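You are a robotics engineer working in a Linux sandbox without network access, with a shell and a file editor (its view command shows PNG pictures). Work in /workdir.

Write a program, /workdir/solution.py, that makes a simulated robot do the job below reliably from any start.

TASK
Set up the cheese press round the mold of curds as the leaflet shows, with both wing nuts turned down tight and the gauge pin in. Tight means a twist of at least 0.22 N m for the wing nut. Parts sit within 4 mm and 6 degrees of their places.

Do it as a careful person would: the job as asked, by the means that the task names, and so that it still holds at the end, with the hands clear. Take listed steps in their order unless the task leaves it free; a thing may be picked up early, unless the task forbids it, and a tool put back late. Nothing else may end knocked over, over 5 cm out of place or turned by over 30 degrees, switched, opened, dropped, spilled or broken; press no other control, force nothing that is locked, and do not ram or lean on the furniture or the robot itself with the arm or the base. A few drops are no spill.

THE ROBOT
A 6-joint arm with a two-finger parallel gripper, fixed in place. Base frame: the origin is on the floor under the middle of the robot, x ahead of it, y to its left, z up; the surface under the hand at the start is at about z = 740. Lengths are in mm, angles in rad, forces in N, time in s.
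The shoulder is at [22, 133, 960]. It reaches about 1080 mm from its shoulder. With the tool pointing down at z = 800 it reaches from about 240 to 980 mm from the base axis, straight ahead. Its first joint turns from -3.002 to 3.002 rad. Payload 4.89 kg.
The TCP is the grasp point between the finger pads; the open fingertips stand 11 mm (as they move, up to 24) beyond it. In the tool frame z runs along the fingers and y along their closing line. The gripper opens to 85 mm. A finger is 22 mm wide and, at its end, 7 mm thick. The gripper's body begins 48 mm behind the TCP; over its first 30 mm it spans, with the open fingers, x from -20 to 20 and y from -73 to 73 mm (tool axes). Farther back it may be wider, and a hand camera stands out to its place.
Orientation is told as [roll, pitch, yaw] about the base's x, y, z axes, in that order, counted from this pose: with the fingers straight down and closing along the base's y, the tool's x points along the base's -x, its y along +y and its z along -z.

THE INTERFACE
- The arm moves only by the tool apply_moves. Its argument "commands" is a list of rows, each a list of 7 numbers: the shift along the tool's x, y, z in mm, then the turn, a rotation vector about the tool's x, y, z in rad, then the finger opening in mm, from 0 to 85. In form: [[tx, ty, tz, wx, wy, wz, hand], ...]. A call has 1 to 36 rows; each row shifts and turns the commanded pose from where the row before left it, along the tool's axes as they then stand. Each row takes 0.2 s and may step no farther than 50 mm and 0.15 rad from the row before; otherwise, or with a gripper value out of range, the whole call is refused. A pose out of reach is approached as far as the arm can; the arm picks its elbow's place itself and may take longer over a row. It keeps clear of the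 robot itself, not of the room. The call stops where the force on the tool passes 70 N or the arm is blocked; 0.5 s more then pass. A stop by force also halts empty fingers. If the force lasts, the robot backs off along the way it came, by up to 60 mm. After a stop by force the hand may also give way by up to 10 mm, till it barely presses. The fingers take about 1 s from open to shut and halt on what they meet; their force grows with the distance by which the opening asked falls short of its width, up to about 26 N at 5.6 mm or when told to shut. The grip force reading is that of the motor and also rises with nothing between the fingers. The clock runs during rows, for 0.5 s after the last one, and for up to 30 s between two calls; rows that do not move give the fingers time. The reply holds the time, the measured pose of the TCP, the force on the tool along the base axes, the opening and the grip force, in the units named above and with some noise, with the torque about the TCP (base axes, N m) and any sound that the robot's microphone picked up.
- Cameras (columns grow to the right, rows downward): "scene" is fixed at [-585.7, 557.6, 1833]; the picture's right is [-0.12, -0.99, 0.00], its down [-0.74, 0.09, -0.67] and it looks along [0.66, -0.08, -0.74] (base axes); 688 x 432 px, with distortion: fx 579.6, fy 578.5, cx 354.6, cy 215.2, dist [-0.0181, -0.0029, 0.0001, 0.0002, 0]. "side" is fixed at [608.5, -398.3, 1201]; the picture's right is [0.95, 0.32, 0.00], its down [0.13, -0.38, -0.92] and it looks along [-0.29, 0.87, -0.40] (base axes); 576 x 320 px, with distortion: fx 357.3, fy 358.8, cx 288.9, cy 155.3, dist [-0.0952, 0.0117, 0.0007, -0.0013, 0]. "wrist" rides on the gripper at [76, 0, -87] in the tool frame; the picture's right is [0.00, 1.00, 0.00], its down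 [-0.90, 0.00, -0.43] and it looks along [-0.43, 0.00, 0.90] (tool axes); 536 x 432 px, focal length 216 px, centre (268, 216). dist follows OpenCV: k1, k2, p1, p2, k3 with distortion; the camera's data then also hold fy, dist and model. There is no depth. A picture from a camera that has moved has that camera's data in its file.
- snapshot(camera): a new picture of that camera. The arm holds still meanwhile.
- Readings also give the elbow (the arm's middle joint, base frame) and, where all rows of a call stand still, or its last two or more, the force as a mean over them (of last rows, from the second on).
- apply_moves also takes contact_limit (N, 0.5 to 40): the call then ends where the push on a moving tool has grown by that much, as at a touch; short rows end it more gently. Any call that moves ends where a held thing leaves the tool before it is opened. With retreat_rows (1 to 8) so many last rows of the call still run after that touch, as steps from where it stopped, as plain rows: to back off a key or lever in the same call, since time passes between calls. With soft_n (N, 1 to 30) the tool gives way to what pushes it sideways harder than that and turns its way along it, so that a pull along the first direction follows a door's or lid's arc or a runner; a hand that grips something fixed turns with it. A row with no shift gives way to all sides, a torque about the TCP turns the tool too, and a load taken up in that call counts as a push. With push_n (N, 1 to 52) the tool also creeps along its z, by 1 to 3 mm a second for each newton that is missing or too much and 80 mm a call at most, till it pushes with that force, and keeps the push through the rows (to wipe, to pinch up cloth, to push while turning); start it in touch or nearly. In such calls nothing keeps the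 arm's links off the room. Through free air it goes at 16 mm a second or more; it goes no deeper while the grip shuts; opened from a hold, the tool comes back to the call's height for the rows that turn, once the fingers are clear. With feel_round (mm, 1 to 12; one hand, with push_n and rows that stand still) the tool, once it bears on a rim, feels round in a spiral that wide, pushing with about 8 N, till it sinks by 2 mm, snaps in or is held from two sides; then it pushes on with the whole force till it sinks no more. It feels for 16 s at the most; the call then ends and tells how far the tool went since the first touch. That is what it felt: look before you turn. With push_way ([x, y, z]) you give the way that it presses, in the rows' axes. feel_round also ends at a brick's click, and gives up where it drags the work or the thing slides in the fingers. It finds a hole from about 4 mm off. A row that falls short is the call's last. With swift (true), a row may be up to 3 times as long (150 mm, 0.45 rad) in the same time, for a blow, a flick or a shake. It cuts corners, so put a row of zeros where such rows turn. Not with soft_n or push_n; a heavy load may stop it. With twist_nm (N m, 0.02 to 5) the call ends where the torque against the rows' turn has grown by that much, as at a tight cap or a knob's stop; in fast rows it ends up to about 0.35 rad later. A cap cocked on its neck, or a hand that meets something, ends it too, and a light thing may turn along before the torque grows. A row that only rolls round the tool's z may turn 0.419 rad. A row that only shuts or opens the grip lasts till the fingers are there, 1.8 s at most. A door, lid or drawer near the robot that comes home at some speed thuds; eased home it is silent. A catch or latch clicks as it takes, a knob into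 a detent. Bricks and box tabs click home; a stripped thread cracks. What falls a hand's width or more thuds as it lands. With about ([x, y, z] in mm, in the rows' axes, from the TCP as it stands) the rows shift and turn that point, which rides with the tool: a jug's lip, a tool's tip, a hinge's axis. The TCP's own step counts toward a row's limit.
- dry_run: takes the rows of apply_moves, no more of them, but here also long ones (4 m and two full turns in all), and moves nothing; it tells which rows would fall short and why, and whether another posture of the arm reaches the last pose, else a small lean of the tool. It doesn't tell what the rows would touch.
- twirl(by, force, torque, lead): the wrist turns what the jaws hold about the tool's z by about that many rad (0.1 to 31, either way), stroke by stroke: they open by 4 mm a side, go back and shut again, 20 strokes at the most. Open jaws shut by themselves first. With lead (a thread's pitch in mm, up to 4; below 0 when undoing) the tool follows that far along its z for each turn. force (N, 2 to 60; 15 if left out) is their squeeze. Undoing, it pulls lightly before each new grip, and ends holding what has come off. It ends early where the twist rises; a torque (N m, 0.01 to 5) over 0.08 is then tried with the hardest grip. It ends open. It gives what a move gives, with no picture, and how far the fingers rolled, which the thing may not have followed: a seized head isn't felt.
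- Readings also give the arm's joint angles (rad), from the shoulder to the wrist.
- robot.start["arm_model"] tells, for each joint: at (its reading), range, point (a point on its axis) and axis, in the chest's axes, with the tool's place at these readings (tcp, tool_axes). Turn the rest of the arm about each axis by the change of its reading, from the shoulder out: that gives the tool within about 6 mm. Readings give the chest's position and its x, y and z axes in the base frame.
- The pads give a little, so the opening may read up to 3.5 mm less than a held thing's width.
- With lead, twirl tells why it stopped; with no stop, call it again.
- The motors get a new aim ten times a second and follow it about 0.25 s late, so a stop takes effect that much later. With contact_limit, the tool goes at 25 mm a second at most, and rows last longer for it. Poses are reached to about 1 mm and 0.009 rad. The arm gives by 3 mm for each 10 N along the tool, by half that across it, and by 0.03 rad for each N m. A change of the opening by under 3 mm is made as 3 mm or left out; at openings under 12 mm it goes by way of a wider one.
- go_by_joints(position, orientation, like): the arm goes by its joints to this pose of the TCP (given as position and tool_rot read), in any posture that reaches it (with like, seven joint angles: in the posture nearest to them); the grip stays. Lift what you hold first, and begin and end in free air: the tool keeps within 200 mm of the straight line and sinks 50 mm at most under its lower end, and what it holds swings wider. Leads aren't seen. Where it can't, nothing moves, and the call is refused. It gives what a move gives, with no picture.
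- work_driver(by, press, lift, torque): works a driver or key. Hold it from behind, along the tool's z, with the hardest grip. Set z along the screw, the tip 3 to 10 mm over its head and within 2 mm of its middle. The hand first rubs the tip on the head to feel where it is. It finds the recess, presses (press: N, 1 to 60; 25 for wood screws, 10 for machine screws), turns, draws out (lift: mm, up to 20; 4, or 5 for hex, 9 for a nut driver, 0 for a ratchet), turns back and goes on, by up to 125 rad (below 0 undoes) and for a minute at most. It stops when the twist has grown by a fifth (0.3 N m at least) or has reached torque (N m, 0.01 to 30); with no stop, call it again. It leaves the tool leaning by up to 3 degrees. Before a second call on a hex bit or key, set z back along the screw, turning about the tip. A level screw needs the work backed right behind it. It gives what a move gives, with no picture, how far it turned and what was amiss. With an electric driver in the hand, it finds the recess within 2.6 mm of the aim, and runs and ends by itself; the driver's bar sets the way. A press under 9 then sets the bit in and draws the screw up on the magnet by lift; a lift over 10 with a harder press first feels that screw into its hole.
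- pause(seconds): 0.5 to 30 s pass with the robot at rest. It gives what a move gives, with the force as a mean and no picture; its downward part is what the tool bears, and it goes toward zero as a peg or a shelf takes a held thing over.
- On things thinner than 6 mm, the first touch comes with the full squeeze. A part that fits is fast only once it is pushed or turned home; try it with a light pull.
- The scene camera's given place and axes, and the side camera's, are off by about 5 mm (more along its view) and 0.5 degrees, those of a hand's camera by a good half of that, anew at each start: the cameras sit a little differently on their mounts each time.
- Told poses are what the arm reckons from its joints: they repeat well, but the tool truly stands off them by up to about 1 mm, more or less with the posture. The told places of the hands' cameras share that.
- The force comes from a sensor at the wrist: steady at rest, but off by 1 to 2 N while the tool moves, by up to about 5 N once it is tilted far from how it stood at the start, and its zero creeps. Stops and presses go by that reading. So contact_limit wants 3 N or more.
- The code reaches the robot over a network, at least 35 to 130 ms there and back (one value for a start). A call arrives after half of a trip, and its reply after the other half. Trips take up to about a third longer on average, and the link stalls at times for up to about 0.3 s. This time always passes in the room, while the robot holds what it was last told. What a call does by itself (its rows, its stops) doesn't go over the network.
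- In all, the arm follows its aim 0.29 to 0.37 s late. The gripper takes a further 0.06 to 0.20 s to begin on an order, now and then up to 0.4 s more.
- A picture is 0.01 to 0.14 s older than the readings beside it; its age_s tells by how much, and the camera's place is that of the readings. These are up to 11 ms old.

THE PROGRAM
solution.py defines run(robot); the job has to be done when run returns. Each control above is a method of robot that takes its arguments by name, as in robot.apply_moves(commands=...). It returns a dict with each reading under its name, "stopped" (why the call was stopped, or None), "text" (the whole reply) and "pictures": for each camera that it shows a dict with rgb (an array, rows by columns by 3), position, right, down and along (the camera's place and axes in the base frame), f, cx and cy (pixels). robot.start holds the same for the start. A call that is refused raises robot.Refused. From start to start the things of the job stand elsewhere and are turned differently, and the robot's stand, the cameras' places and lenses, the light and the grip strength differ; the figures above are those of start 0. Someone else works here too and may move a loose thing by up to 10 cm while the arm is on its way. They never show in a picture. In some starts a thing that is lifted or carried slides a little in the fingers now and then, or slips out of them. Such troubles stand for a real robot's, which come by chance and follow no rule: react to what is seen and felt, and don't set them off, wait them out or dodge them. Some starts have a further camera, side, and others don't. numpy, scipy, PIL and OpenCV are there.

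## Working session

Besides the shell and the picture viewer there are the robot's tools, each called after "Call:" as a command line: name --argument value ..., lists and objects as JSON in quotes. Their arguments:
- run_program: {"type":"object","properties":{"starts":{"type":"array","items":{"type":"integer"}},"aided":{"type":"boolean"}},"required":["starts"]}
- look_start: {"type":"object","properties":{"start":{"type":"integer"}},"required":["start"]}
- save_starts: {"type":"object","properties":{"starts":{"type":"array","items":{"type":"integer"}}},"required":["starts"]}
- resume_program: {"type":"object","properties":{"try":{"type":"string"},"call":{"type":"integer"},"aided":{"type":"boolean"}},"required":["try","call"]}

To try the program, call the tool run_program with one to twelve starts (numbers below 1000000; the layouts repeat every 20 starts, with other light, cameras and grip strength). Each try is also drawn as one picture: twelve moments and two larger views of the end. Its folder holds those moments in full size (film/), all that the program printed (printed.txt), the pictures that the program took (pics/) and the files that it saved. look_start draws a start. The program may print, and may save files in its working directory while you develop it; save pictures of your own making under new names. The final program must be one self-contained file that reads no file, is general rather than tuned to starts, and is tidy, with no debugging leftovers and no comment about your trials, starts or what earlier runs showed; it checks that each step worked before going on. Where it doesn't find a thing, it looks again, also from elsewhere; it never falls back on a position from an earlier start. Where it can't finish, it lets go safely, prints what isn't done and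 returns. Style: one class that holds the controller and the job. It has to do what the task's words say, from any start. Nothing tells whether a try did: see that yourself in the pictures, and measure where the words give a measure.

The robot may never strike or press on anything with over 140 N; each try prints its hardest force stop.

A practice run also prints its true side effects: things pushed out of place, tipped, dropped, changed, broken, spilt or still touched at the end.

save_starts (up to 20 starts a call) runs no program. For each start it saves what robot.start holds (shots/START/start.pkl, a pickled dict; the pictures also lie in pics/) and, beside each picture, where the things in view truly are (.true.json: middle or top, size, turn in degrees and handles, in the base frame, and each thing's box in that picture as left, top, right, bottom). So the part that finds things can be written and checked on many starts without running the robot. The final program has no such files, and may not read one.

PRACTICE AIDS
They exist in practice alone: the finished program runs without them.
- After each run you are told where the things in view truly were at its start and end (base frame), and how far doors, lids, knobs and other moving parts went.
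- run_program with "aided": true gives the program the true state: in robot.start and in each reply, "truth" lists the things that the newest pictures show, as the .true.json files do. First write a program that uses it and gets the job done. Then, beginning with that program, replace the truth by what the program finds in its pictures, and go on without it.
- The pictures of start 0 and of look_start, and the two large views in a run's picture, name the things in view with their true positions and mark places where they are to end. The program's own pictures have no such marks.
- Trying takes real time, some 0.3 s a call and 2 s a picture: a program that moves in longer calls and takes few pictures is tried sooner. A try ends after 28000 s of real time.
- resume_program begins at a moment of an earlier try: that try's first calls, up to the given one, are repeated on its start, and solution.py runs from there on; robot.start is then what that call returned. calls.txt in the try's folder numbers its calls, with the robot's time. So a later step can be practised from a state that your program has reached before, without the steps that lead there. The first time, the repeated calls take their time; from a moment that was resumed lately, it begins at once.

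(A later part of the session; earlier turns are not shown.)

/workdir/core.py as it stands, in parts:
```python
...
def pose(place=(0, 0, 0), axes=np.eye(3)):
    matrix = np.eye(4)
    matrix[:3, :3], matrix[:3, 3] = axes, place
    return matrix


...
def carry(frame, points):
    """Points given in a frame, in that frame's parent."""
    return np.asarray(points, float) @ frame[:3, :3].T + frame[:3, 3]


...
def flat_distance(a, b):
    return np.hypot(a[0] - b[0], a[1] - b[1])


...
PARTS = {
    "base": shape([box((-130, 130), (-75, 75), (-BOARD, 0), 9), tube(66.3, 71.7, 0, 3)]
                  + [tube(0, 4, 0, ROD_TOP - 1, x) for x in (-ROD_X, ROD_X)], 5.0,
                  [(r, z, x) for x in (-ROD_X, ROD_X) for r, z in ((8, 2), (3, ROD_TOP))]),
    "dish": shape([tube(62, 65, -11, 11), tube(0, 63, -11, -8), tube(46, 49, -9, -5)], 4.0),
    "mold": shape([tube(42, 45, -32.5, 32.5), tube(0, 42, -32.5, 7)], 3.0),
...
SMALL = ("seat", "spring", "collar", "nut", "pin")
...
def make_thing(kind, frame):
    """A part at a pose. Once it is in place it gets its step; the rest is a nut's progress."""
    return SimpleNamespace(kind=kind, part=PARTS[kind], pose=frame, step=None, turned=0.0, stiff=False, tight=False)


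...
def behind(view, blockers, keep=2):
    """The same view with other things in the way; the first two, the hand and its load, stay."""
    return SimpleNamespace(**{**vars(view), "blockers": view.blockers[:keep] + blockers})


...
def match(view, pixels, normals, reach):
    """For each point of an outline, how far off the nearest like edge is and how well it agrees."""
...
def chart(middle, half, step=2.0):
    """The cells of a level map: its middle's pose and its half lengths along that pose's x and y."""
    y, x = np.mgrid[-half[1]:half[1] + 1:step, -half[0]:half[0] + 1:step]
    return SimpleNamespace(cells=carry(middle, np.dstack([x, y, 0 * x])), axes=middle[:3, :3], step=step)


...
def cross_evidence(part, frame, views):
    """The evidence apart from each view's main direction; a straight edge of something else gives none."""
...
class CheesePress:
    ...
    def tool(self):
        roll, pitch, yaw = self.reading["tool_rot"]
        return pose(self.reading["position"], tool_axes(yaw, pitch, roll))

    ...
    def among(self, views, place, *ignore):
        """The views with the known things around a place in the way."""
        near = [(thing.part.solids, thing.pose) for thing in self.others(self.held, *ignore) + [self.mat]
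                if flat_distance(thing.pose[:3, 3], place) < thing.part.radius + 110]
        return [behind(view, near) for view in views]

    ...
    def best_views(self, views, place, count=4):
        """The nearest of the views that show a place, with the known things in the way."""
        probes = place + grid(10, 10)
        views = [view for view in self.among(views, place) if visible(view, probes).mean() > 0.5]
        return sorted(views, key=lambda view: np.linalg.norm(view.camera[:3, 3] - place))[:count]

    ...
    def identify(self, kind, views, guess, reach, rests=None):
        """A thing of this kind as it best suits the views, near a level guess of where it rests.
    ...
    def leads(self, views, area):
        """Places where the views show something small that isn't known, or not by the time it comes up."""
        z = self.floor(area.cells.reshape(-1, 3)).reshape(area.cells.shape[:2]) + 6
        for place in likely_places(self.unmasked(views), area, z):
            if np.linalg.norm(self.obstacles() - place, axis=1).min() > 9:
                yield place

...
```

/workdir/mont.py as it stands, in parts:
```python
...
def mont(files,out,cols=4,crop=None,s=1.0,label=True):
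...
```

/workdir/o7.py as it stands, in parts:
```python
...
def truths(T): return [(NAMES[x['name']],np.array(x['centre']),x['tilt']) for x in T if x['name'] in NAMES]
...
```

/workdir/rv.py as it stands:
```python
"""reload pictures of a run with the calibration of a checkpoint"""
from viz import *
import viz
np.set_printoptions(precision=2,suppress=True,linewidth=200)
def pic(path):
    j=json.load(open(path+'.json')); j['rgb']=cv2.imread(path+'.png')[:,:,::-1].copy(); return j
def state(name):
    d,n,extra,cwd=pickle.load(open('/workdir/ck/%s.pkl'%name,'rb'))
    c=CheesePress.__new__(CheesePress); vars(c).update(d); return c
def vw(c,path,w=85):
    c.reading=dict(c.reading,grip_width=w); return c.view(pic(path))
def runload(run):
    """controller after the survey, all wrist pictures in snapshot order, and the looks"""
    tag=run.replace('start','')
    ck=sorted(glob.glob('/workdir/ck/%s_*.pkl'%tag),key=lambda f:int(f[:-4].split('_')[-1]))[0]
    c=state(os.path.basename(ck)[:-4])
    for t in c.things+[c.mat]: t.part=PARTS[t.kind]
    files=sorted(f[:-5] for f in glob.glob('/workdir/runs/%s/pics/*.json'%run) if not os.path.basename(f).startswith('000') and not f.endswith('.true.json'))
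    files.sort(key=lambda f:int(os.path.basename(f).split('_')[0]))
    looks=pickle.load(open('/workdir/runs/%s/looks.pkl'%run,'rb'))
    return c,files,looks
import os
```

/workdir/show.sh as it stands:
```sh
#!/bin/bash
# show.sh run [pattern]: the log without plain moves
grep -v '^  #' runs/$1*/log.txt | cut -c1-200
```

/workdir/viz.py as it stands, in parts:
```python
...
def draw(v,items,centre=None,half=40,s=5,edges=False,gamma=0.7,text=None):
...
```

```bash
cd /workdir; cat viz.py; cat o9.py; cat o12.py; cat mont.py
```

```text
from core import *
import core,pickle,json,glob
from mont import mont
a_=0.4307;b_=np.sqrt(1-a_*a_)
NOMINAL=pose([76.3,.4,-85.5],np.array([[0,-b_,-a_],[1,0,0],[0,-a_,b_]]))
def view_of(p,err,opening=85):
    cam=told_camera(p); tool=cam@inverse(NOMINAL)
    v=make_view(p,cam@err,[([s for i,s in enumerate(hand(opening+0)) if i not in(1,2)],tool)]); v.tool=tool; return v
def draw(v,items,centre=None,half=40,s=5,edges=False,gamma=0.7,text=None):
    if centre is None: centre=items[0][1][:3,3]
    c=project(v,np.array(centre,float)); x0,y0=(c-half).round().astype(int)
    im=np.asarray(v.picture['rgb'])[:,:,::-1]
    im=cv2.warpAffine(np.ascontiguousarray(im),np.array([[s,0,-x0*s],[0,s,-y0*s]],float),(int(2*half*s),int(2*half*s)),flags=cv2.INTER_CUBIC)
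    im=(255*(im/255.)**gamma).astype(np.uint8)
    if edges:
        for p,w in zip(v.places,v.weights):
            q=((p-(x0,y0))*s).round().astype(int)
            if (q>=0).all() and (q<len(im)).all(): cv2.circle(im,tuple(map(int,q)),1,(0,int(255*w),255),-1)
    for part,f in items:
        _,px,n=outline(part,f,v)
        if len(px)==0: continue
        w=match(v,px,n,.8)[1]
        for p,ww in zip(px,w): cv2.circle(im,tuple(map(int,((p-(x0,y0))*s).round())),1,(0,255,0) if ww>.4 else (255,0,255),-1)
    if text: cv2.putText(im,text,(3,14),0,0.45,(0,255,255),1)
    return im
NAMES={'cheese press base':'base','whey dish':'dish','curd mold':'mold','follower disc':'follower','pusher block':'pusher','press bar':'press bar','top bar':'top bar','spring seat':'seat','press spring':'spring','brass collar':'collar','gauge pin':'pin','wing nut':'nut'}
def dataset(path,n=8,fw=4):
    d=pickle.load(open(path+'/shots.pkl','rb'))
    d['truth']=[dict(x,kind=NAMES[x['name']]) for x in d['truth'] if x['name'] in NAMES]
    m=np.array([inverse(pose(p['reading']['position'],tool_axes(*p['reading']['tool_rot'][::-1])))@told_camera(p) for p in d['shots']]).mean(0)
    NOMINAL[:]=pose(m[:3,3],Rotation.from_matrix(m[:3,:3]).as_matrix())
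    d['views']=[view_of(p,np.eye(4)) for p in d['shots']]
    for v in d['views']: v.tag=v.picture['tag']
    d['things']=[SimpleNamespace(kind=x['kind'],part=PARTS[x['kind']],pose=pose(np.array(x['centre'])-(75*Z if x['kind']=='base' else 0),turn(Z*np.radians(x['yaw'])))) for x in d['truth']]
    d['err']=calibrate(d['views'][:n],[t for t in d['things'] if t.kind in('base','press bar','top bar')],fw)
    for v in d['views'][n:]: v.camera=v.camera@d['err']
    return d
def hough(frame,views,rs,zs):
    H=np.zeros((len(zs),len(rs)))
    for i,z in enumerate(zs):
        for j,r in enumerate(rs):
            part=SimpleNamespace(solids=[],edges=circle(r,z,max(r/7,1)),step=2)
            H[i,j]=agreement(part,frame,views,0.5)
    return H
def top(v,frame,xr,yr,res=1.0):
    Xg,Yg=np.meshgrid(np.arange(*xr,res),np.arange(yr[1],yr[0],-res))
    P=carry(frame,np.stack([Xg,Yg,0*Xg],-1)); uv=project(v,P).astype(np.float32)
    im=cv2.remap(np.asarray(v.picture['rgb'])[:,:,::-1].copy(),uv[...,0],uv[...,1],cv2.INTER_CUBIC)
    m=visible(v,P.reshape(-1,3)).reshape(Xg.shape)
    return im,m,np.linalg.norm(P-v.camera[:3,3],axis=-1)
from o7 import *
rng=np.random.default_rng(1)
def cases(run,maxd=100):
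    c,files,looks=runload(run); recal(c,files)
    c.things=[t for t in c.things if t.kind not in SMALL or t.kind=='pin']
    T0=truths(json.load(open('shots/%d/all.json'%(int(run.split('start')[1])%20))))
    for l in looks:
        if l['by'] in('survey','overview') or len(l['shots'])<2: continue
        T=truths(l['truth']) if l['truth'] else T0
        T=[t for t in T if t[0] in SMALL[:4] and flat_distance(t[1],l['place'])<maxd]
        if T:
            vs=[vw(c,files[i]) for i in l['shots']]
            for t in T: yield c,l,vs,t
if __name__=='__main__':
  ims=[];n=0;t0=time.time()
  for run in sys.argv[2:]:
    for c,l,vs,(kind,p,tilt) in cases(run):
        lead=p+np.r_[rng.normal(0,2.5,2),0]; lead[2]=c.floor(lead[None])[0]+6
        nr=c.best_views(vs,lead)
        if len(nr)<2: continue
        R=sorted((c.identify(k,nr,pose(lead),8) for k in SMALL[:4]),key=lambda t:-t.evidence); b=R[0]
        tl=np.degrees(np.arccos(np.clip(b.pose[2,2],-1,1))); dt=abs(tl-tilt) if kind=='nut' else min(abs(tl-tilt),abs(180-tl-tilt))
        bad=b.kind!=kind or not b.sure or dt>7 or np.linalg.norm(b.pose[:3,3]-p)>2.6; n+=1
        if bad or b.evidence<50:
            txt='%s %s%d d%.0f n%d-> %s t%.0f ev%.0f x%.0f e%s 2nd %s%.0f'%(run[-2:],kind,tilt,flat_distance(p,l['place']),len(nr),b.kind,tl,b.evidence,cross_evidence(b.part,b.pose,nr),(b.pose[:3,3]-p).round(1),R[1].kind,R[1].evidence)
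            print('BAD ' if bad else 'weak',txt)
            if bad: ims+=[draw(v,[(b.part,b.pose)],centre=p,half=30,s=4,text=txt[:28] if i==0 else None) for i,v in enumerate((nr*2)[:3])]
  print(n,'cases %.2f s each'%((time.time()-t0)/n))
  if ims: mont(ims[:54],'pics/%s.png'%sys.argv[1],9)
from o7 import *
ims=[]
for run in sys.argv[1:]:
    c,files,looks=runload(run); views=recal(c,files)
    c.things=[t for t in c.things if t.kind in('base','leaflet')]
    vs=[vw(c,files[i]) for l in looks if l['by'] in('survey','overview') for i in l['shots']][:5]
    area=chart(c.mat.pose@pose(-40*Y),(540,210),3.0); V=views+vs
    c.scan_large(V,area)
    big=chart(c.mat.pose@pose(-40*Y),(570,240),1.0)
    z=c.floor(big.cells.reshape(-1,3)).reshape(big.cells.shape[:2])+6
    im=np.dstack([mapped(V,big,z,lambda v,cells:look_up(v.rgb,project(v,cells))[...,k]) for k in (2,1,0)]).clip(0,255).astype(np.uint8)
    inv=inverse(c.mat.pose@pose(-40*Y))
    im=np.ascontiguousarray(im[::-1])
    for i,p in enumerate(c.leads(V,area)):
        q=carry(inv,p); xy=(int(q[0]+570),int(240-q[1])); cv2.circle(im,xy,18,(0,0,255),1); cv2.putText(im,str(i),(xy[0]+16,xy[1]-12),0,0.5,(0,255,255),1)
    for t in c.things:
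        if t.kind in BARS:
            q=carry(inv@t.pose,t.part.edges[:,:3])
            for p in q: cv2.circle(im,(int(p[0]+570),int(240-p[1])),1,(0,255,0) if t.kind=='top bar' else (255,0,255),-1)
    ims.append(im)
cv2.imwrite('pics/m3.png',np.vstack(ims))
import cv2,numpy as np,glob,sys
def mont(files,out,cols=4,crop=None,s=1.0,label=True):
    ims=[]
    for x in files:
        im=cv2.imread(x) if isinstance(x,str) else x
        if crop: im=im[crop[1]:crop[3],crop[0]:crop[2]]
        im=cv2.resize(im,None,fx=s,fy=s,interpolation=cv2.INTER_CUBIC if s>1 else cv2.INTER_AREA)
        if label and isinstance(x,str): cv2.putText(im,x.split('/')[-1][:-4],(3,14),0,0.5,(0,255,255),1)
        ims.append(im)
    h=max(i.shape[0] for i in ims);w=max(i.shape[1] for i in ims)
    ims=[cv2.copyMakeBorder(i,0,h-i.shape[0],0,w-i.shape[1],0) for i in ims]
    while len(ims)%cols: ims.append(np.zeros_like(ims[0]))
    cv2.imwrite(out,np.vstack([np.hstack(ims[i:i+cols]) for i in range(0,len(ims),cols)]))
```

```bash
cd /workdir; ./show.sh 029_start66 | grep -v '^#[0-9]* \(study_\|shows_press\|reach\|aim\|take\|scan\)' | cut -c1-150 | sed -n '18,100p'
```

```text
#185 pick follower z [-0.  0. -1.] seen 0.62 w 25 25.50 grip [-0.13 -0.   21.97]
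#194 tap [433. 532.] 29 -1.50 (0.72 [-0.04 -0.6 ])
#200 check follower 0.72 0.48 [ 0.53 -0.51 -1.17] [ 1.69 -0.31 58.7 ] err[0.5 0.8 0.8] T0
#200 advance follower 424.50 1610.41 92.93
#206 find pusher 0.69 110.19 [ 65.64 638.13 772.11] axis 1.00 err[-0.4  1.1  1.1] T0
#213 pick pusher z [-0. -0. -1.] seen 0.68 w 54 53.50 grip [-0.27  0.   22.35]
#214 advance FAILED[stopped in row 5: the held thing left the tool; the commanded pose is now the measured one] pusher 448.70 1682.15 93.94
#216 recover ?
#228 find pusher 0.70 111.77 [ 65.77 637.92 772.11] axis 1.00 err[-0.2  0.9  1.1] T0
#235 pick pusher z [-0. -0. -1.] seen 0.69 w 54 54.00 grip [-0.11  0.   22.97]
#244 tap [432. 532.] 23 -1.50 (-1.08 [-0.15  0.26])
#250 check pusher 0.76 0.66 [ 0.17  0.59 -0.49] [-0.27  0.73 73.  ] err[0.9 1.  1.1] T0
#250 advance pusher 504.60 1878.23 101.16
#256 find press bar 0.88 473.76 [308.11 443.05 761.11] axis 1.00 err[0.1 1.1 1.1] T0
#263 pick press bar z [-0.  0. -1.] seen 0.83 w 34 34.00 grip [ 0.5  0.  17.9]
#271 tap [432. 533.] 88 -1.50 (81.27 [ 0.44 -0.13])
#274 tap [433. 532.] 85.27 -1.50 (81.07 [0.26 0.57])
#277 tap [433. 533.] 85.07 -1.50 (81.67 [-0.15 -0.01])
#281 tap [433. 534.] 85.67 -1.50 (82.37 [-0.11 -0.07])
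#285 tap [434. 533.] 86.37 -1.50 (82.37 [0.07 0.13])
#289 tap [433. 533.] 86.37 -1.50 (82.27 [-0.27 -0.11])
#293 tap [433. 533.] 86.27 -1.50 (80.77 [0.32 0.12])
#297 tap [432. 534.] 84.77 -1.50 (82.27 [ 0.07 -0.04])
#300 tap [432. 532.] 86.27 -1.50 (80.77 [0.13 0.55])
#304 tap [431. 534.] 84.77 -1.50 (82.37 [-0.21  0.27])
#307 tap [434. 532.] 86.37 -1.50 (82.47 [-0.25  0.23])
#311 tap [434. 534.] 86.47 -1.50 (82.37 [0.44 0.15])
#315 tap [435. 533.] 86.37 -1.50 (82.27 [ 0.25 -0.04])
#318 tap [434. 535.] 86.27 -1.50 (82.47 [0.   0.09])
#321 tap [432. 533.] 86.47 -1.50 (82.37 [0.09 0.25])
#324 tap [432. 533.] 86.37 -1.50 (81.17 [0.3  0.05])
#327 tap [434. 534.] 85.17 -1.50 (82.27 [-0.01  0.44])
#330 tap [434. 534.] 86.27 -1.50 (82.27 [-0.37 -0.33])
#334 tap [431. 533.] 86.27 -1.50 (81.97 [ 0.65 -0.65])
#338 tap [435. 532.] 85.97 -1.50 (82.17 [-0.02  0.34])
#341 tap [433. 534.] 86.17 -1.50 (82.27 [0.22 0.2 ])
#344 tap [434. 533.] 86.27 -1.50 (81.87 [-0.17 -0.4 ])
#348 tap [434. 533.] 85.87 -1.50 (82.07 [-0.12 -0.27])
#352 tap [433. 532.] 86.07 -1.50 (82.17 [-1.18 -0.53])
#352 advance FAILED[the press bar doesn't go in] press bar 646.60 2442.93 102.62
#358 lay_aside press bar [224.03 719.55 753.11] True
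#358 recover ?
#364 find press bar 0.86 381.97 [225.12 720.52 761.11] axis 1.00 err[0.1 1.5 1.1] T0
#372 pick press bar z [ 0.  0. -1.] seen 0.89 w 34 34.00 grip [ 0.19 -0.   17.74]
#377 tap [432. 533.] 88 -1.50 (83.59 [ 0.32 -0.34])
#381 tap [432. 532.] 87.59 -1.50 (53.49 [ 0.19 -0.32])
#384 tap [432. 532.] 57.49 -1.50 (53.39 [ 0.18 -0.24])
#388 tap [433. 532.] 57.39 -1.50 (56.39 [ 0.76 -0.13])
#391 tap [433. 532.] 60.39 -1.50 (60.49 [ 0.18 -0.53])
#395 tap [433. 531.] 64.49 -1.50 (64.79 [ 0.94 -0.55])
#399 tap [432. 532.] 68.79 -1.50 (35.49 [0.77 0.29])
#405 check press bar 0.88 0.78 [ 0.64  0.02 -0.77] [  0.44   0.24 100.  ] err[1.  1.1 1.1] T0
#405 advance press bar 732.70 2793.37 104.89
#411 find seat 0.76 79.59 [750.16 235.29 745.12] axis 1.00 err[1.2 1.3 1.1] T0
#421 pick seat z [-0. -0. -1.] seen 0.64 w 25.60 25.20 grip [ 6.68  0.   19.78]
#427 tap [506. 465.] 72 1.50 (37.38 [-0.44 -0.39])
#431 tap [505. 464.] 41.38 1.50 (0.98 [-0.04 -0.13])
#437 check seat 0.72 0.64 [-0.14 -0.71  0.3 ] [ 95.48  -1.11 112.  ] err[0.2 0.9 1.1] T0
#437 advance seat 792.90 2988.27 106.91
#443 find seat 0.76 81.57 [581.12 272.63 757.11] axis 1.00 err[1.1 0.6 1.1] T0
#453 pick seat z [-0. -0. -1.] seen 0.62 w 25.60 25.20 grip [-0.38  0.   19.88]
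#460 tap [365. 599.] 72 1.50 (33.89 [0.7  0.06])
#463 tap [366. 599.] 37.89 1.50 (34.29 [-0.14 -0.31])
#467 tap [366. 600.] 38.29 1.50 (34.59 [0.15 0.35])
#471 tap [365. 600.] 38.59 1.50 (34.69 [ 0.25 -0.12])
#475 tap [366. 600.] 38.69 1.50 (34.59 [0.58 0.03])
#479 tap [365. 599.] 38.59 1.50 (33.99 [-0.24 -0.07])
#485 check seat 0.72 0.61 [ 1.19  1.13 -0.18] [-94.94   0.61 112.  ] err[0.9 0.9 1.1] T0
#485 advance seat 867.60 3401.28 109.56
#491 find spring 0.59 117.06 [650.14 298.25 769.11] axis 1.00 err[1.1 1.3 1.1] T0
#499 pick spring z [ 0.  0. -1.] seen 0.59 w 17 17.20 grip [ 0.28 -0.   21.98]
#507 tap [500. 465.] 64 -1.50 (0.01 [-0.63 -0.28])
#513 check spring 0.51 0.38 [-0.15  0.16  0.66] [ 94.93  -1.23 132.  ] err[0.8 0.2 1.1] T0
#513 advance spring 914.40 3551.52 112.51
#519 find spring 0.47 66.86 [674.11 141.2  749.62] axis 0.00 err[1.1 0.2 0.6] T90
#528 pick spring z [ 0. -0. -1.] seen 0.52 w 17 17.20 grip [ 4.05 -0.   15.69]
#534 follow_base 0.69 False
#541 tap [358. 587.] 64 -1.50 (28.81 [-0.31  0.6 ])
#545 tap [358. 588.] 32.81 -1.50 (29.61 [0.27 0.75])
#549 tap [359. 588.] 33.61 -1.50 (33.71 [ 0.87 -0.07])
#552 tap [359. 587.] 37.71 -1.50 (28.81 [ 0.41 -0.15])
#556 tap [359. 588.] 32.81 -1.50 (28.71 [-0.39  0.75])
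#560 tap [359. 588.] 32.71 -1.50 (30.41 [ 0.45 -0.24])
```

```bash
cd /workdir; ./show.sh 029_start66 | grep -v '^#[0-9]* \(shows_press\|reach\|take\|scan\)' | cut -c1-190 | sed -n '/^#519/,$p' | head -40;  ./show.sh 029_start66 | sed -n '/^#263 pick/,/^#271/p;/^#372 pick/,/^#377/p'
```

```text
#519 find spring 0.47 66.86 [674.11 141.2  749.62] axis 0.00 err[1.1 0.2 0.6] T90
#528 pick spring z [ 0. -0. -1.] seen 0.52 w 17 17.20 grip [ 4.05 -0.   15.69]
#530 study_grip spring False 0.54 0.56 [-0.09 -0.09  0.04] [-2.99 -0.13  2.74] [ 0.    6.2  -0.09]
#534 follow_base 0.69 False
#536 study_grip spring False 0.54 0.54 [-0.03 -0.1   0.03] [-1.65 -0.19  1.21] [0.   6.54 0.12]
#536 study_slot 0.49 [[0. 0. 0.]]
#536 aim spring 0.00 [0.5  0.86 0.  ]
#541 tap [358. 587.] 64 -1.50 (28.81 [-0.31  0.6 ])
#545 tap [358. 588.] 32.81 -1.50 (29.61 [0.27 0.75])
#549 tap [359. 588.] 33.61 -1.50 (33.71 [ 0.87 -0.07])
#552 tap [359. 587.] 37.71 -1.50 (28.81 [ 0.41 -0.15])
#556 tap [359. 588.] 32.81 -1.50 (28.71 [-0.39  0.75])
#560 tap [359. 588.] 32.71 -1.50 (30.41 [ 0.45 -0.24])
#566 check FAILED[the spring is not in its place] spring 0.27 0.48 [ 1.14  1.67 30.5 ] [-95.38   1.99 162.5 ] err[0.6 1.1 1.6] T0
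#566 advance FAILED[the spring is not in its place] spring 1002.50 4094.04 116.59
#568 recover ?
#574 find spring 0.46 38.71 [365.96 601.28 795.12] axis 1.00 err[  -1.     0.3 -144.9] T0
#574 pick FAILED[no free way for the arm] spring z [ 0.63 -0.32 -0.71] seen ? w 17 85.20 grip ?
#574 advance FAILED[no free way for the arm] spring 1011.20 4127.60 122.78
#576 recover ?
#652 find FAILED[the spring is nowhere to be seen] spring ? ? ? axis ? ?
#652 advance FAILED[the spring is nowhere to be seen] spring 1223.60 4837.31 188.73
#654 recover ?
#743 find FAILED[the spring is nowhere to be seen] spring ? ? ? axis ? ?
#743 advance FAILED[the spring is nowhere to be seen] spring 1506.60 5544.98 277.87
#745 recover ?
#846 find FAILED[the spring is nowhere to be seen] spring ? ? ? axis ? ?
#846 advance FAILED[the spring is nowhere to be seen] spring 1805.90 6486.82 373.20
#848 recover ?
#263 pick press bar z [-0.  0. -1.] seen 0.83 w 34 34.00 grip [ 0.5  0.  17.9]
#263 take press bar 0 0.24
#265 study_grip press bar True 0.61 0.77 [ 0.13 -0.38  0.05] [ 0.53 -0.05  3.31] [-0.01 -0.3  -0.01]
#267 study_grip press bar False 0.79 0.79 [-0.   -0.02  0.  ] [-0.   -0.02 -0.01] [-0.   -0.02  0.02]
#267 shows_press True 562.65
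#267 study_slot 0.66 [[ 1.03  0.23 -0.  ] [-0.59 -0.73 -0.  ]]
#267 aim press bar 0.00 [ 0. -0. -1.]
#271 tap [432. 533.] 88 -1.50 (81.27 [ 0.44 -0.13])
#372 pick press bar z [ 0.  0. -1.] seen 0.89 w 34 34.00 grip [ 0.19 -0.   17.74]
#372 take press bar 0 0.00
#374 study_grip press bar False 0.67 0.76 [ 0.68 -0.06  0.07] [ 0.89 -0.07  1.6 ] [-0.01 -0.01  0.03]
#374 shows_press True 578.93
#374 study_slot 0.67 [[ 0.38  0.27  0.  ] [-0.7  -0.6  -0.  ]]
#374 aim press bar 0.00 [ 0.01 -0.01 -1.  ]
#377 tap [432. 533.] 88 -1.50 (83.59 [ 0.32 -0.34])
```

```bash
cd /workdir; cat o7.py; cat > o19.py <<'E'
from o7 import *
run=sys.argv[1]; n=int(sys.argv[2]); kind=sys.argv[3]
c,files,looks=runload(run)
l=[l for l in looks if l['n']==n][0]
c.things=[make_thing(k,p) for k,p in l['things']]
c.base=c.things[0]
vs=[vw(c,files[i]) for i in l['shots']]
T=[t for t in truths(l['truth']) if t[0]==kind]
t=min(T,key=lambda t:flat_distance(t[1],l['place'])); print(t,l['place'])
print('leads',[ (p-t[1]).round() for p in c.leads(vs,chart(pose(l['place'],c.mat.pose[:3,:3]),(135,135),3.0))])
lead=l['place']
nr=c.best_views(vs,lead); print(len(nr))
R=sorted((c.identify(k,nr,pose(lead),8) for k in SMALL[:4]),key=lambda t:-t.evidence)
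for b in R: print(b.kind,b.evidence,b.sure,cross_evidence(b.part,b.pose,nr),(b.pose[:3,3]-t[1]).round(1),b.pose[:3,2])
b=[b for b in R if b.kind==kind][0]
mont([draw(v,[(b.part,b.pose)],centre=t[1],half=45,s=4) for v in c.among(vs,lead)],'pics/m1.png',3)
E
python3 o19.py 029_start23 419 spring; cp pics/m1.png pics/m2.png; python3 o19.py 029_start42 593 nut;  python3 -c "
from mont import mont
mont(['pics/m2.png','pics/m1.png'],'pics/m3.png',1,label=False)"
```

```text
from rv import *
import sys,time
def truths(T): return [(NAMES[x['name']],np.array(x['centre']),x['tilt']) for x in T if x['name'] in NAMES]
def recal(c,files):
    views=[vw(c,f) for f in files[1:5]]
    calibrate_roughly(views); calibrate(views,c.base); c.mount_error=inverse(told_camera(views[0].picture))@views[0].camera
    return views
if __name__=='__main__':
  for run in sys.argv[1:]:
    c,files,looks=runload(run); views=recal(c,files)
    c.things=[t for t in c.things if t.kind in('base','leaflet')]
    T=truths(json.load(open('shots/%d/all.json'%(int(run.split('start')[1])%20))))
    def near(p):
        d=[flat_distance(p,t[1]) for t in T]; i=np.argmin(d); return '%s%d'%(T[i][0][:3],T[i][2]) if d[i]<16 else '-'
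    vs=[vw(c,files[i]) for l in looks if l['by'] in('survey','overview') for i in l['shots']][:5]
    area=chart(c.mat.pose@pose(-40*Y),(540,210),3.0)
    for V in (views+vs,vs):
        c.things=[t for t in c.things if t.kind in('base','leaflet')]
        t=time.time(); c.scan_large(V,area); t1=time.time()
        print(run,[(x.kind[:3],near(x.pose[:3,3]),round(float(x.seen),2)) for x in c.things[2:] if x.kind!='stand'],'%.1f'%(t1-t))
        print('    ',' '.join(near(p) for p in c.leads(V,area)),'%.1f'%(time.time()-t1))
('spring', array([576., 486., 768.]), 0) [574.89 486.57 757.91]
leads [array([-88., -74., -10.]), array([ 99.,  28., -10.]), array([-128.,  -33.,  -10.]), array([-61., -55., -10.]), array([ 31., 126., -22.]), array([   1., -163.,  -10.]), array([ 26.,  15., -10.]), array([-12.,   3., -10.]), array([ 37.,  64., -10.]), array([ -3., 113., -10.]), array([ 52.,  96., -10.]), array([ 69., 121., -22.])]
3
spring 80.08827912312113 True 39.67174207830103 [ 0.4 -0.5 -0.1] [-0.  0.  1.]
seat 4.813071789323983 False -3.5814227279682918 [-0.4  3.1 -5.8] [-0.7  -0.4   0.58]
collar 4.652657057653038 False 0.292311500372866 [ 1.  3. -5.] [-0.63 -0.38  0.68]
nut -5.530246177034525 False -6.553518332461521 [-3.7 -1.8 -7.1] [-1.   -0.    0.09]
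('nut', array([696., 447., 761.]), 90) [699.03 446.31 758.51]
leads [array([-56., -52.,  -2.]), array([-88., -71.,  -2.]), array([-103.,  -86.,   -2.]), array([109.,  21.,  -2.]), array([ -29., -126.,   -2.]), array([   3., -192.,   -2.]), array([-145.,  -43.,   -2.]), array([ 92., -81.,  -2.]), array([ 77.,  65., -14.]), array([ 56.,  86., -14.]), array([ 18., 124., -14.]), array([-8.,  1., -2.]), array([ 45., 122., -14.]), array([22.,  1., -2.])]
3
nut 66.19202197008232 True 36.130481459976835 [ 0.6 -0.7 -0. ] [-0.61  0.79 -0.  ]
collar 5.142928394001352 False -2.066120787559306 [ 1.2 -5.5  7.5] [0.59 0.44 0.68]
spring 0.6279988329917412 False -17.26987463769016 [ 4.4 -4.3  8.9] [ 0.12 -0.12  0.98]
seat -4.2380444801977255 False -13.998299901749867 [3.7 3.1 1. ] [ 0.27 -0.76  0.59]
```

View /workdir/pics/m3.png

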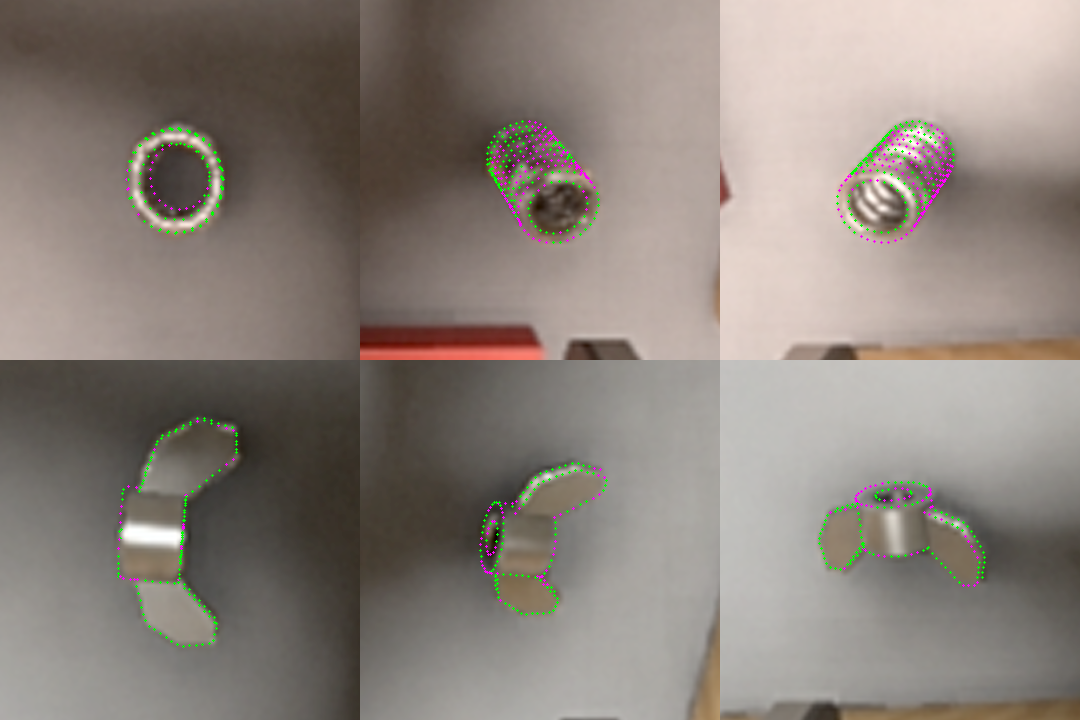

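```bash
cd /workdir; sed -n '/^#378 pick/,/^#412 adv/p' runs/029_start42/log.txt | cut -c1-210 | sed 's/apply //' | head -40; ls runs/029_start42/pics | wc -l; grep -h "study_grip" runs/028*/log.txt runs/029*/log.txt | grep True | cut -c1-160
```

```text
#378 pick spring z [ 0. -0. -1.] seen 0.45 w 17 17.70 grip [-0.27  0.   20.98]
#378 take spring 0 0.10
  #379 R2754 n=14  t=716 p=[ 508.1  651.5 1016.9] r=[-0.1  0.  58. ] F=[0.5 0.  0.2] M=[0.01 0.02 0.  ] w=17.7 g=28 j6=-0.21  
  #380 R2755 snap wrist
#380 study_grip spring True 0.53 0.66 [-0.02 -0.03  0.02] [ 1.7  -0.03  9.9 ] [  0.13 -28.59   0.03]
  #381 R2769 n=15  t=720 p=[ 503.   664.6 1023.2] r=[  0.4  28.2 118.1] F=[ 0.9 -0.2  0. ] M=[ 0.06  0.1  -0.07] w=17.7 g=27 j6=-1.06  
  #382 R2770 snap wrist
#382 study_grip spring False 0.49 0.53 [0.09 0.19 0.  ] [-3.03  0.26  8.92] [-0.02  8.04 -0.01]
#382 shows_press True 1404.73
#382 study_slot 0.24 [[0. 0. 0.]]
#382 aim spring 0.00 [ 0.22 -0.42 -0.88]
  #383 R2773 n=2  t=722 p=[ 502.5  665.6 1009.1] r=[ -0.1  28.4 117.9] F=[0.5 0.9 0.7] M=[-0.05  0.06 -0.07] w=17.7 g=27 j6=-1.06  
  #384 R2776 n=1  t=723 p=[ 502.6  665.6 1009.2] r=[  0.5  28.2 118.1] F=[1.3 0.4 0.2] M=[-0.03  0.15 -0.1 ] w=17.7 g=27 j6=-1.06  
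  #385 R2780 n=2  t=724 p=[ 501.4  665.4 1000.8] r=[  0.5  28.2 118.1] F=[ 0.7 -0.1  0.7] M=[ 0.09  0.08 -0.05] w=17.7 g=27 j6=-1.06  
  #386 R2784 n=1  t=725 p=[ 502.4  665.4 1000.8] r=[  0.5  28.2 118.1] F=[ 1.2 -0.5  0. ] M=[ 0.07  0.12 -0.07] w=17.7 g=27 j6=-1.06  
  #387 R2813 n=36 {'contact_limit': 4.0} t=729 p=[502.2 665.2 978.7] r=[  0.5  28.1 118.1] F=[0.9 0.4 0.4] M=[ 0.12  0.18 -0.08] w=17.7 g=27 j6=-1.06 stopped in row 18: the force on the tool changed by as
#387 tap [502. 665.] 64 -1.50 (41.72 [-0.24 -0.06])
  #388 R2825 n=1  t=730 p=[502.5 665.6 983.2] r=[  0.4  28.  118.1] F=[ 0.9  2.2 -0.6] M=[ 0.16  0.21 -0.11] w=17.7 g=27 j6=-1.06  
  #389 R2838 n=2  t=731 p=[502.3 666.  983.1] r=[  0.2  28.7 118.1] F=[ 0.5  3.3 -0.7] M=[ 0.17  0.24 -0.1 ] w=17.7 g=27 j6=-1.06  
  #390 R2849 n=1  t=732 p=[502.9 666.  983.2] r=[  0.9  28.3 117.9] F=[-0.7  2.5  0.2] M=[ 0.09  0.34 -0.15] w=17.7 g=27 j6=-1.06  
  #391 R2868 n=31 {'contact_limit': 4.0} t=734 p=[503.3 665.9 979.1] r=[  1.   28.4 117.9] F=[-2.4  0.1  0. ] M=[-0.06  0.18 -0.13] w=17.7 g=27 j6=-1.05 stopped in row 7: the force on the tool changed by 
#391 tap [503. 666.] 45.72 -1.50 (42.12 [ 0.15 -0.46])
  #392 R2880 n=1  t=735 p=[503.3 666.  982.5] r=[  0.9  28.3 117.9] F=[-2.1  2.5 -0.9] M=[ 0.13  0.2  -0.11] w=17.7 g=27 j6=-1.06  
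  #393 R2897 n=2  t=736 p=[502.9 665.7 982.8] r=[  0.5  28.5 118.2] F=[-0.2  5.4 -1.3] M=[ 0.16  0.26 -0.13] w=17.7 g=27 j6=-1.06  
  #394 R2909 n=1  t=737 p=[502.9 665.6 982.9] r=[  0.5  28.5 118.2] F=[-0.3  5.3 -1.1] M=[ 0.19  0.26 -0.13] w=17.7 g=27 j6=-1.06  
  #395 R2924 n=32 {'contact_limit': 4.0} t=738 p=[503.  665.5 982.5] r=[  0.5  28.3 118.2] F=[ 0.9  3.1 -0.1] M=[ 0.11  0.21 -0.12] w=17.7 g=27 j6=-1.06 stopped in row 4: the force on the tool changed by 
#395 tap [503. 665.] 46.12 -1.50 (45.52 [ 0.28 -0.43])
  #396 R2934 n=1  t=739 p=[503.2 665.  986. ] r=[  0.6  28.1 118.3] F=[-1.   3.9 -1.8] M=[ 0.25  0.26 -0.11] w=17.7 g=27 j6=-1.07  
  #397 R2948 n=2  t=740 p=[502.9 664.8 987. ] r=[  0.2  28.3 118.1] F=[-1.3  4.7 -1.8] M=[ 0.27  0.3  -0.1 ] w=17.7 g=27 j6=-1.06  
  #398 R2970 n=33 {'contact_limit': 4.0} t=742 p=[502.8 664.9 986.7] r=[  0.3  28.5 118.1] F=[ 0.8  3.8 -0.6] M=[ 0.13  0.29 -0.13] w=17.7 g=27 j6=-1.06 stopped in row 5: the force on the tool changed by 
#398 tap [503. 665.] 49.52 -1.50 (49.72 [ 0.22 -0.03])
  #399 R2982 n=1  t=743 p=[504.4 663.1 991. ] r=[  0.3  28.8 118.1] F=[1.3 0.9 1.5] M=[-0.01  0.13 -0.11] w=17.7 g=28 j6=-1.06  
  #400 R2989 n=2  t=744 p=[501.6 665.9 990. ] r=[  0.1  28.3 117.6] F=[ 1.1 -0.5  0.5] M=[ 0.11  0.11 -0.06] w=17.7 g=27 j6=-1.05  
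  #401 R2993 n=1  t=745 p=[501.3 666.3 991.5] r=[  0.1  28.3 118.1] F=[ 1.3 -0.9  0.4] M=[ 0.15  0.13 -0.07] w=17.7 g=27 j6=-1.06  
  #402 R3017 n=35 {'contact_limit': 4.0} t=748 p=[502.3 665.1 979.6] r=[  0.1  28.7 118. ] F=[ 1.4 -1.   0.8] M=[-0.11  0.05 -0.08] w=17.7 g=27 j6=-1.06 stopped in row 13: the force on the tool changed by
#402 tap [502. 666.] 53.72 -1.50 (42.62 [ 1.01 -1.21])
  #403 R3025 n=1  t=749 p=[500.8 666.1 983.6] r=[  0.1  28.6 118. ] F=[1.2 0.2 0.3] M=[ 0.01  0.13 -0.11] w=17.7 g=27 j6=-1.06  
  #404 R3029 n=2  t=750 p=[502.3 665.1 983.3] r=[  0.4  28.  118.2] F=[1.2 0.6 0.1] M=[-0.05  0.14 -0.11] w=17.7 g=27 j6=-1.07  
  #405 R3032 n=1  t=751 p=[502.2 665.2 983.2] r=[  0.6  28.5 118.3] F=[1.  0.3 0.3] M=[ 0.    0.12 -0.08] w=17.7 g=27 j6=-1.06  
  #406 R3051 n=32 {'contact_limit': 4.0} t=754 p=[502.6 664.6 978.6] r=[  0.6  28.5 118.3] F=[1.8 0.2 2.1] M=[-0.03  0.12 -0.1 ] w=17.7 g=28 j6=-1.06 stopped in row 9: the force on the tool changed by as 
436
#68 study_grip dish True 0.41 0.62 [ 0.61 -0.51  0.07] [0.07 0.15 3.82] [ 0.44  0.42 -0.  ]
#155 study_grip pusher True 0.57 0.81 [-0.61 -0.08  0.06] [-1.38 -0.11  2.09] [ 0.17 -0.25  0.  ]
#103 study_grip mold True 0.62 0.78 [-0.5   1.19  0.18] [-0.8   0.55  1.91] [-0.44 -0.57 -0.  ]
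#161 study_grip pusher True 0.64 0.76 [ 0.34 -0.16  0.09] [ 0.19 -0.12  1.  ] [ 0.63 -0.09  0.  ]
#85 study_grip mold True 0.33 0.64 [ 1.18 -0.53  0.01] [ 1.23 -0.49  7.13] [ 0.29  0.78 -0.01]
#143 study_grip pusher True 0.55 0.75 [-0.01  0.16  0.06] [-0.85  0.01  2.15] [ 0.27 -0.22  0.  ]
#69 study_grip dish True 0.53 0.73 [0.74 0.79 0.11] [-0.18  0.04  3.22] [-1.44 -1.15 -0.04]
#167 study_grip follower True 0.34 0.66 [-0.   -0.14  0.01] [ 0.14 -0.1   7.  ] [-0.05 -1.75  0.  ]
#99 study_grip dish True 0.39 0.54 [0.6  0.64 0.09] [-0.08 -0.29  3.64] [-0.55 -0.01 -0.  ]
#189 study_grip pusher True 0.58 0.74 [0.45 0.02 0.06] [-0.22 -0.06  1.88] [ 0.12 -0.2   0.  ]
#201 study_grip pusher True 0.58 0.74 [-0.44  0.09  0.08] [-1.22 -0.08  1.77] [ 0.18 -0.28  0.  ]
#380 study_grip spring True 0.53 0.66 [-0.02 -0.03  0.02] [ 1.7  -0.03  9.9 ] [  0.13 -28.59   0.03]
#117 study_grip dish True 0.22 0.54 [ 0.07 -0.15  0.03] [ 0.27 -0.34 13.64] [-0.47  0.89  0.01]
#237 study_grip pusher True 0.65 0.78 [ 0.04 -0.1   0.13] [-0.62 -0.15  1.4 ] [ 0.33 -0.62  0.  ]
#265 study_grip press bar True 0.61 0.77 [ 0.13 -0.38  0.05] [ 0.53 -0.05  3.31] [-0.01 -0.3  -0.01]
#134 study_grip mold True 0.33 0.64 [-1.17 -0.59  0.02] [-1.43 -0.64  8.32] [ 0.87 -0.18  0.  ]
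#206 study_grip pusher True 0.59 0.75 [-0.7   0.05  0.07] [-1.37  0.05  1.81] [ 0.05  0.01 -0.  ]
#440 study_grip top bar True 0.56 0.72 [0.74 0.04 0.09] [0.56 0.01 2.6 ] [ 0.04 -0.77 -0.02]
```

```bash
cd /workdir; cat > o20.py <<'E'
from rv import *
run='029_start42'
c,files,looks=runload(run)
log=open('runs/%s/log.txt'%run).read().split('\n')
snaps=[int(l.split()[0][1:]) for l in log if ' snap ' in l]
ims=[]
for n in (352,380,382,429):
    if n not in snaps: print(n,'no',[s for s in snaps if abs(s-n)<4]); continue
    v=vw(c,files[snaps.index(n)],18); 
    grip=pose((-0.27,0,21),np.diag([1,-1,-1.]))
    v=behind(v,[],1)
    ims.append(draw(v,[],centre=carry(v.tool,(0,0,21)),half=45,s=4,text=str(n)))
    ims.append(draw(v,[(PARTS['spring'],v.tool@grip)],centre=carry(v.tool,(0,0,21)),half=45,s=4))
mont(ims[::2]+ims[1::2],'pics/m3.png',len(ims)//2)
E
python3 o20.py
```

```text
(no output)
```

View /workdir/pics/m3.png

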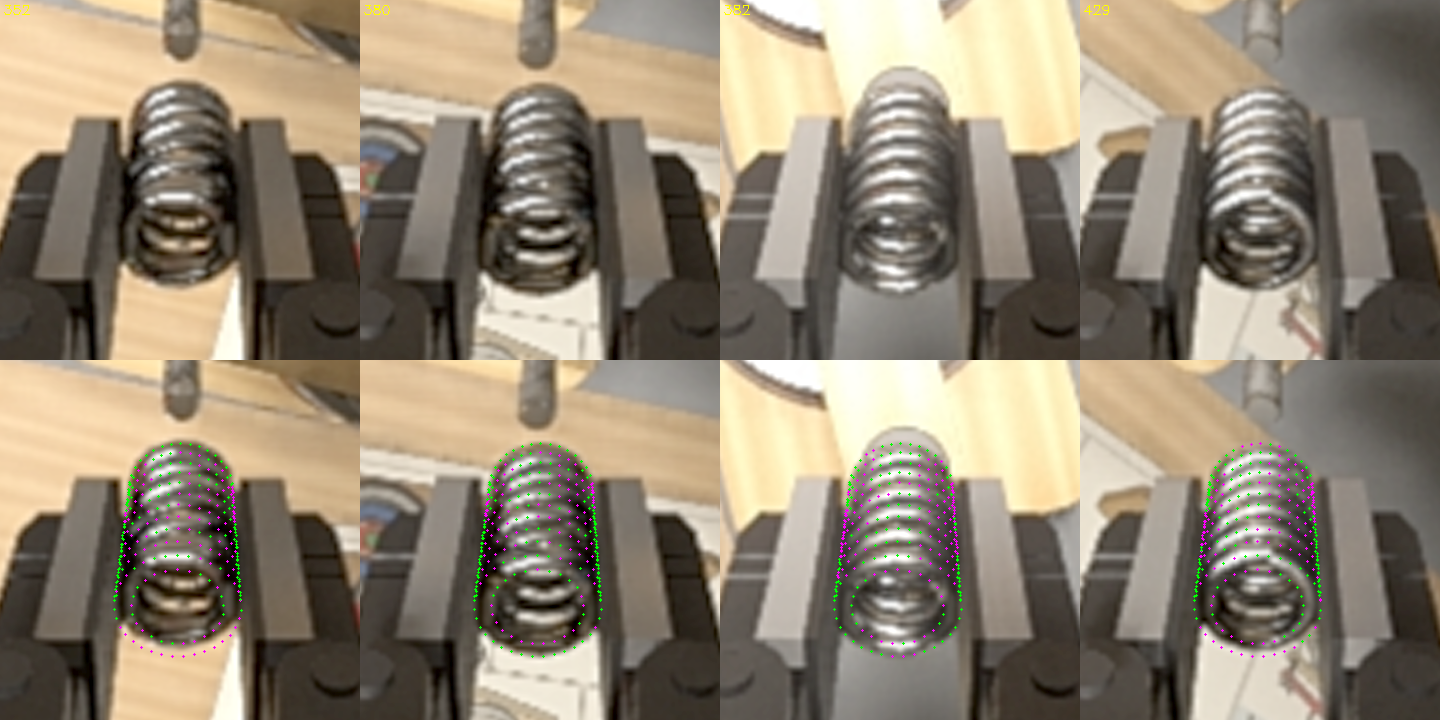

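```bash
cd /workdir; cat > o21.py <<'E'
import glob,re,sys
for f in sorted(sum([glob.glob('runs/%s*/log.txt'%r) for r in sys.argv[1:]],[])):
    cur=None;out=[]
    for l in open(f):
        m=re.match(r'#\d+ aim (.*?) ([\d.]+) \[(.*)\]',l)
        if m: cur=[m.group(1)+('(h)' if abs(float(m.group(3).split()[2]))<0.5 else '')]; out.append(cur); continue
        m=re.match(r'#\d+ tap \[(.*?)\] \S+ \S+ \((\S+) \[(.*?)\]',l)
        if m and cur is not None:
            p=[float(x) for x in m.group(1).split()]
            if len(cur)==1: p0=p
            a=[float(x) for x in m.group(3).split()]
            cur.append('%+.0f%+.0f:%.1f(%+.1f%+.1f)'%(p[0]-p0[0],p[1]-p0[1],float(m.group(2)),*a))
    print(f[5:16],sum(len(c)==2 for c in out),'of',len(out),'at once')
    for c in out:
        if len(c)>2: print('   ',' '.join(c[:9]))
E
python3 o21.py 028 029
```

```text
028_start22 8 of 10 at once
    press bar +0+0:2.0(-0.6+1.2) +0+1:-0.1(+0.7-0.5)
    seat +0+0:66.1(-0.4+0.3) -1+1:3.2(-0.2-0.5)
028_start24 9 of 10 at once
    seat +0+0:30.1(+0.6-0.4) +1+0:27.6(-0.0+0.2) +1-1:31.1(+0.2-0.1) +0-1:24.6(+0.6-0.5) +1-1:3.3(+0.3+0.1)
028_start46 8 of 12 at once
    press bar +0+0:57.1(-0.0-0.4) +0+1:29.1(+0.0-0.2) -1+0:29.0(-0.2-0.3) -1+1:-0.2(-0.5-0.4)
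    seat +0+0:68.2(+0.1-0.1) +1-1:68.1(-0.1+0.3) -1-1:3.0(+0.2-0.1)
028_start57 7 of 12 at once
    mold +0+0:4.6(+0.2+0.0) +1+1:4.6(-0.3+0.2) +1-1:4.5(-0.0-0.0) -1+1:4.5(-0.2-0.0) -1-1:4.4(-0.2-0.1) +2+0:4.6(-0.8+0.3) -1-1:4.5(+0.1+0.0)
    seat +0+0:67.9(+0.2+0.2) -1-1:3.0(-0.5+0.5)
    seat(h) +0+0:65.1(-0.1-1.1) +1-1:64.8(-1.2-0.9) -1-1:35.0(+0.2-0.2) +0-2:15.0(+0.3+0.3)
    spring(h) +0+0:7.4(-0.8-0.8) -1+0:17.4(-0.5-1.4) -1-1:4.9(+0.2-0.1) +0-1:14.4(-0.7-0.9) -1-1:16.9(-0.8+0.1) -1-1:16.3(-0.4-0.7) -1-1:12.6(+0.1-0.3)
029_start23 6 of 8 at once
    press bar +0+0:53.6(-0.1+0.6) +0+1:53.8(-0.0+0.2) -1+1:53.6(+0.0-0.1) -1+0:-0.5(+0.4-0.2)
    seat +0+0:66.4(-0.9-0.2) -1-1:1.3(-0.1-0.1)
029_start42 9 of 15 at once
    press bar +0+0:83.5(+0.3-0.4) +1+0:83.8(-0.4+0.0) +0-1:83.8(-0.3+0.2) -1-1:53.1(+0.0+0.6) -1+0:51.2(-0.4-0.3) -1-1:48.7(-0.0+0.2) -1-1:46.4(+0.3-0.6) -1-1:49.7(-0.0-0.3)
    seat +0+0:12.8(-0.7-0.1) -1+0:1.2(-0.1-0.1)
    seat +0+0:67.1(-0.3-0.8) -1-1:1.3(-0.4+0.1)
    spring +0+0:41.7(-0.2-0.1) +1+1:42.1(+0.1-0.5) +1+0:45.5(+0.3-0.4) +1+0:49.7(+0.2-0.0) +0+1:42.6(+1.0-1.2) +0+0:41.6(+0.5-0.6)
    nut(h) +0+0:4.2(+0.0+0.1) +3-3:1.4(-0.6+0.6)
    nut(h) +0+0:3.6(-0.1+0.1) +3-4:3.1(-0.7+0.0) +2-3:0.7(+0.3-0.5)
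029_start66 4 of 11 at once
    mold +0+0:2.0(-0.3+0.1) +0-1:1.8(+0.5+0.7) +1-1:1.6(-0.3+0.9) +1+0:1.0(-0.8+0.8)
    press bar +0+0:81.3(+0.4-0.1) +1-1:81.1(+0.3+0.6) +1+0:81.7(-0.1-0.0) +1+1:82.4(-0.1-0.1) +2+0:82.4(+0.1+0.1) +1+0:82.3(-0.3-0.1) +1+0:80.8(+0.3+0.1) +0+1:82.3(+0.1-0.0)
    press bar +0+0:83.6(+0.3-0.3) +0-1:53.5(+0.2-0.3) +0-1:53.4(+0.2-0.2) +1-1:56.4(+0.8-0.1) +1-1:60.5(+0.2-0.5) +1-2:64.8(+0.9-0.6) +0-1:35.5(+0.8+0.3)
    seat +0+0:37.4(-0.4-0.4) -1-1:1.0(-0.0-0.1)
    seat +0+0:33.9(+0.7+0.1) +1+0:34.3(-0.1-0.3) +1+1:34.6(+0.1+0.3) +0+1:34.7(+0.2-0.1) +1+1:34.6(+0.6+0.0) +0+0:34.0(-0.2-0.1)
    spring(h) +0+0:28.8(-0.3+0.6) +0+1:29.6(+0.3+0.8) +1+1:33.7(+0.9-0.1) +1+0:28.8(+0.4-0.1) +1+1:28.7(-0.4+0.8) +1+1:30.4(+0.5-0.2)
029_start77 9 of 15 at once
    press bar +0+0:46.3(+0.0+0.3) -1+0:46.4(-0.0-0.2) -1+1:48.1(-0.3+0.2) +0+1:46.6(+0.4+0.4) -1+0:35.9(-0.7+0.4) -1+0:35.6(-0.1-0.6)
    seat(h) +0+0:65.4(-0.6-0.5) -1-1:18.2(+0.4+0.5)
    spring(h) +0+0:8.8(-0.4-1.7) +0-1:20.1(-0.5-0.7) -1-1:19.1(+0.1-0.1) -1+0:19.4(+0.0-1.3) -1-1:15.1(+0.3-0.6) +0+0:8.8(+0.5+0.1)
    nut +0+0:5.1(+0.4+0.4) +3-3:2.7(+0.1+0.5)
    nut(h) +0+0:2.7(-0.2-0.2) +3-3:0.3(-0.7+0.3)
```

```bash
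cd /workdir; ls runs/029_start42 | head -20; cat runs/029_start42/printed.txt; sed -n '/#736 advance/,$p' runs/029_start42/log.txt | grep '^  #' | sed -n '13,80p' | awk '{printf "%s ", $1; for(i=1;i<=NF;i++) if($i ~ /^(n=|j6=|w=)/) printf "%s ", $i; match($0,/M=\[[^]]*\]/); s=substr($0,RSTART+3,RLENGTH-4); n=split(s,a," "); printf "Mz=%s", a[n]; if ($0 ~ /stopped/) printf " STOP"; printf "\n"}' | paste - - - | column -t -s$'\t'
```

```text
calls.txt
film
film.png
log.txt
looks.pkl
pics
printed.txt
solution.py
CUT OFF at pin
real 7376 s, cpu 210 s, setbacks ['the spring is not in its place', 'the nut is nowhere to be seen']bash: column: command not found
```

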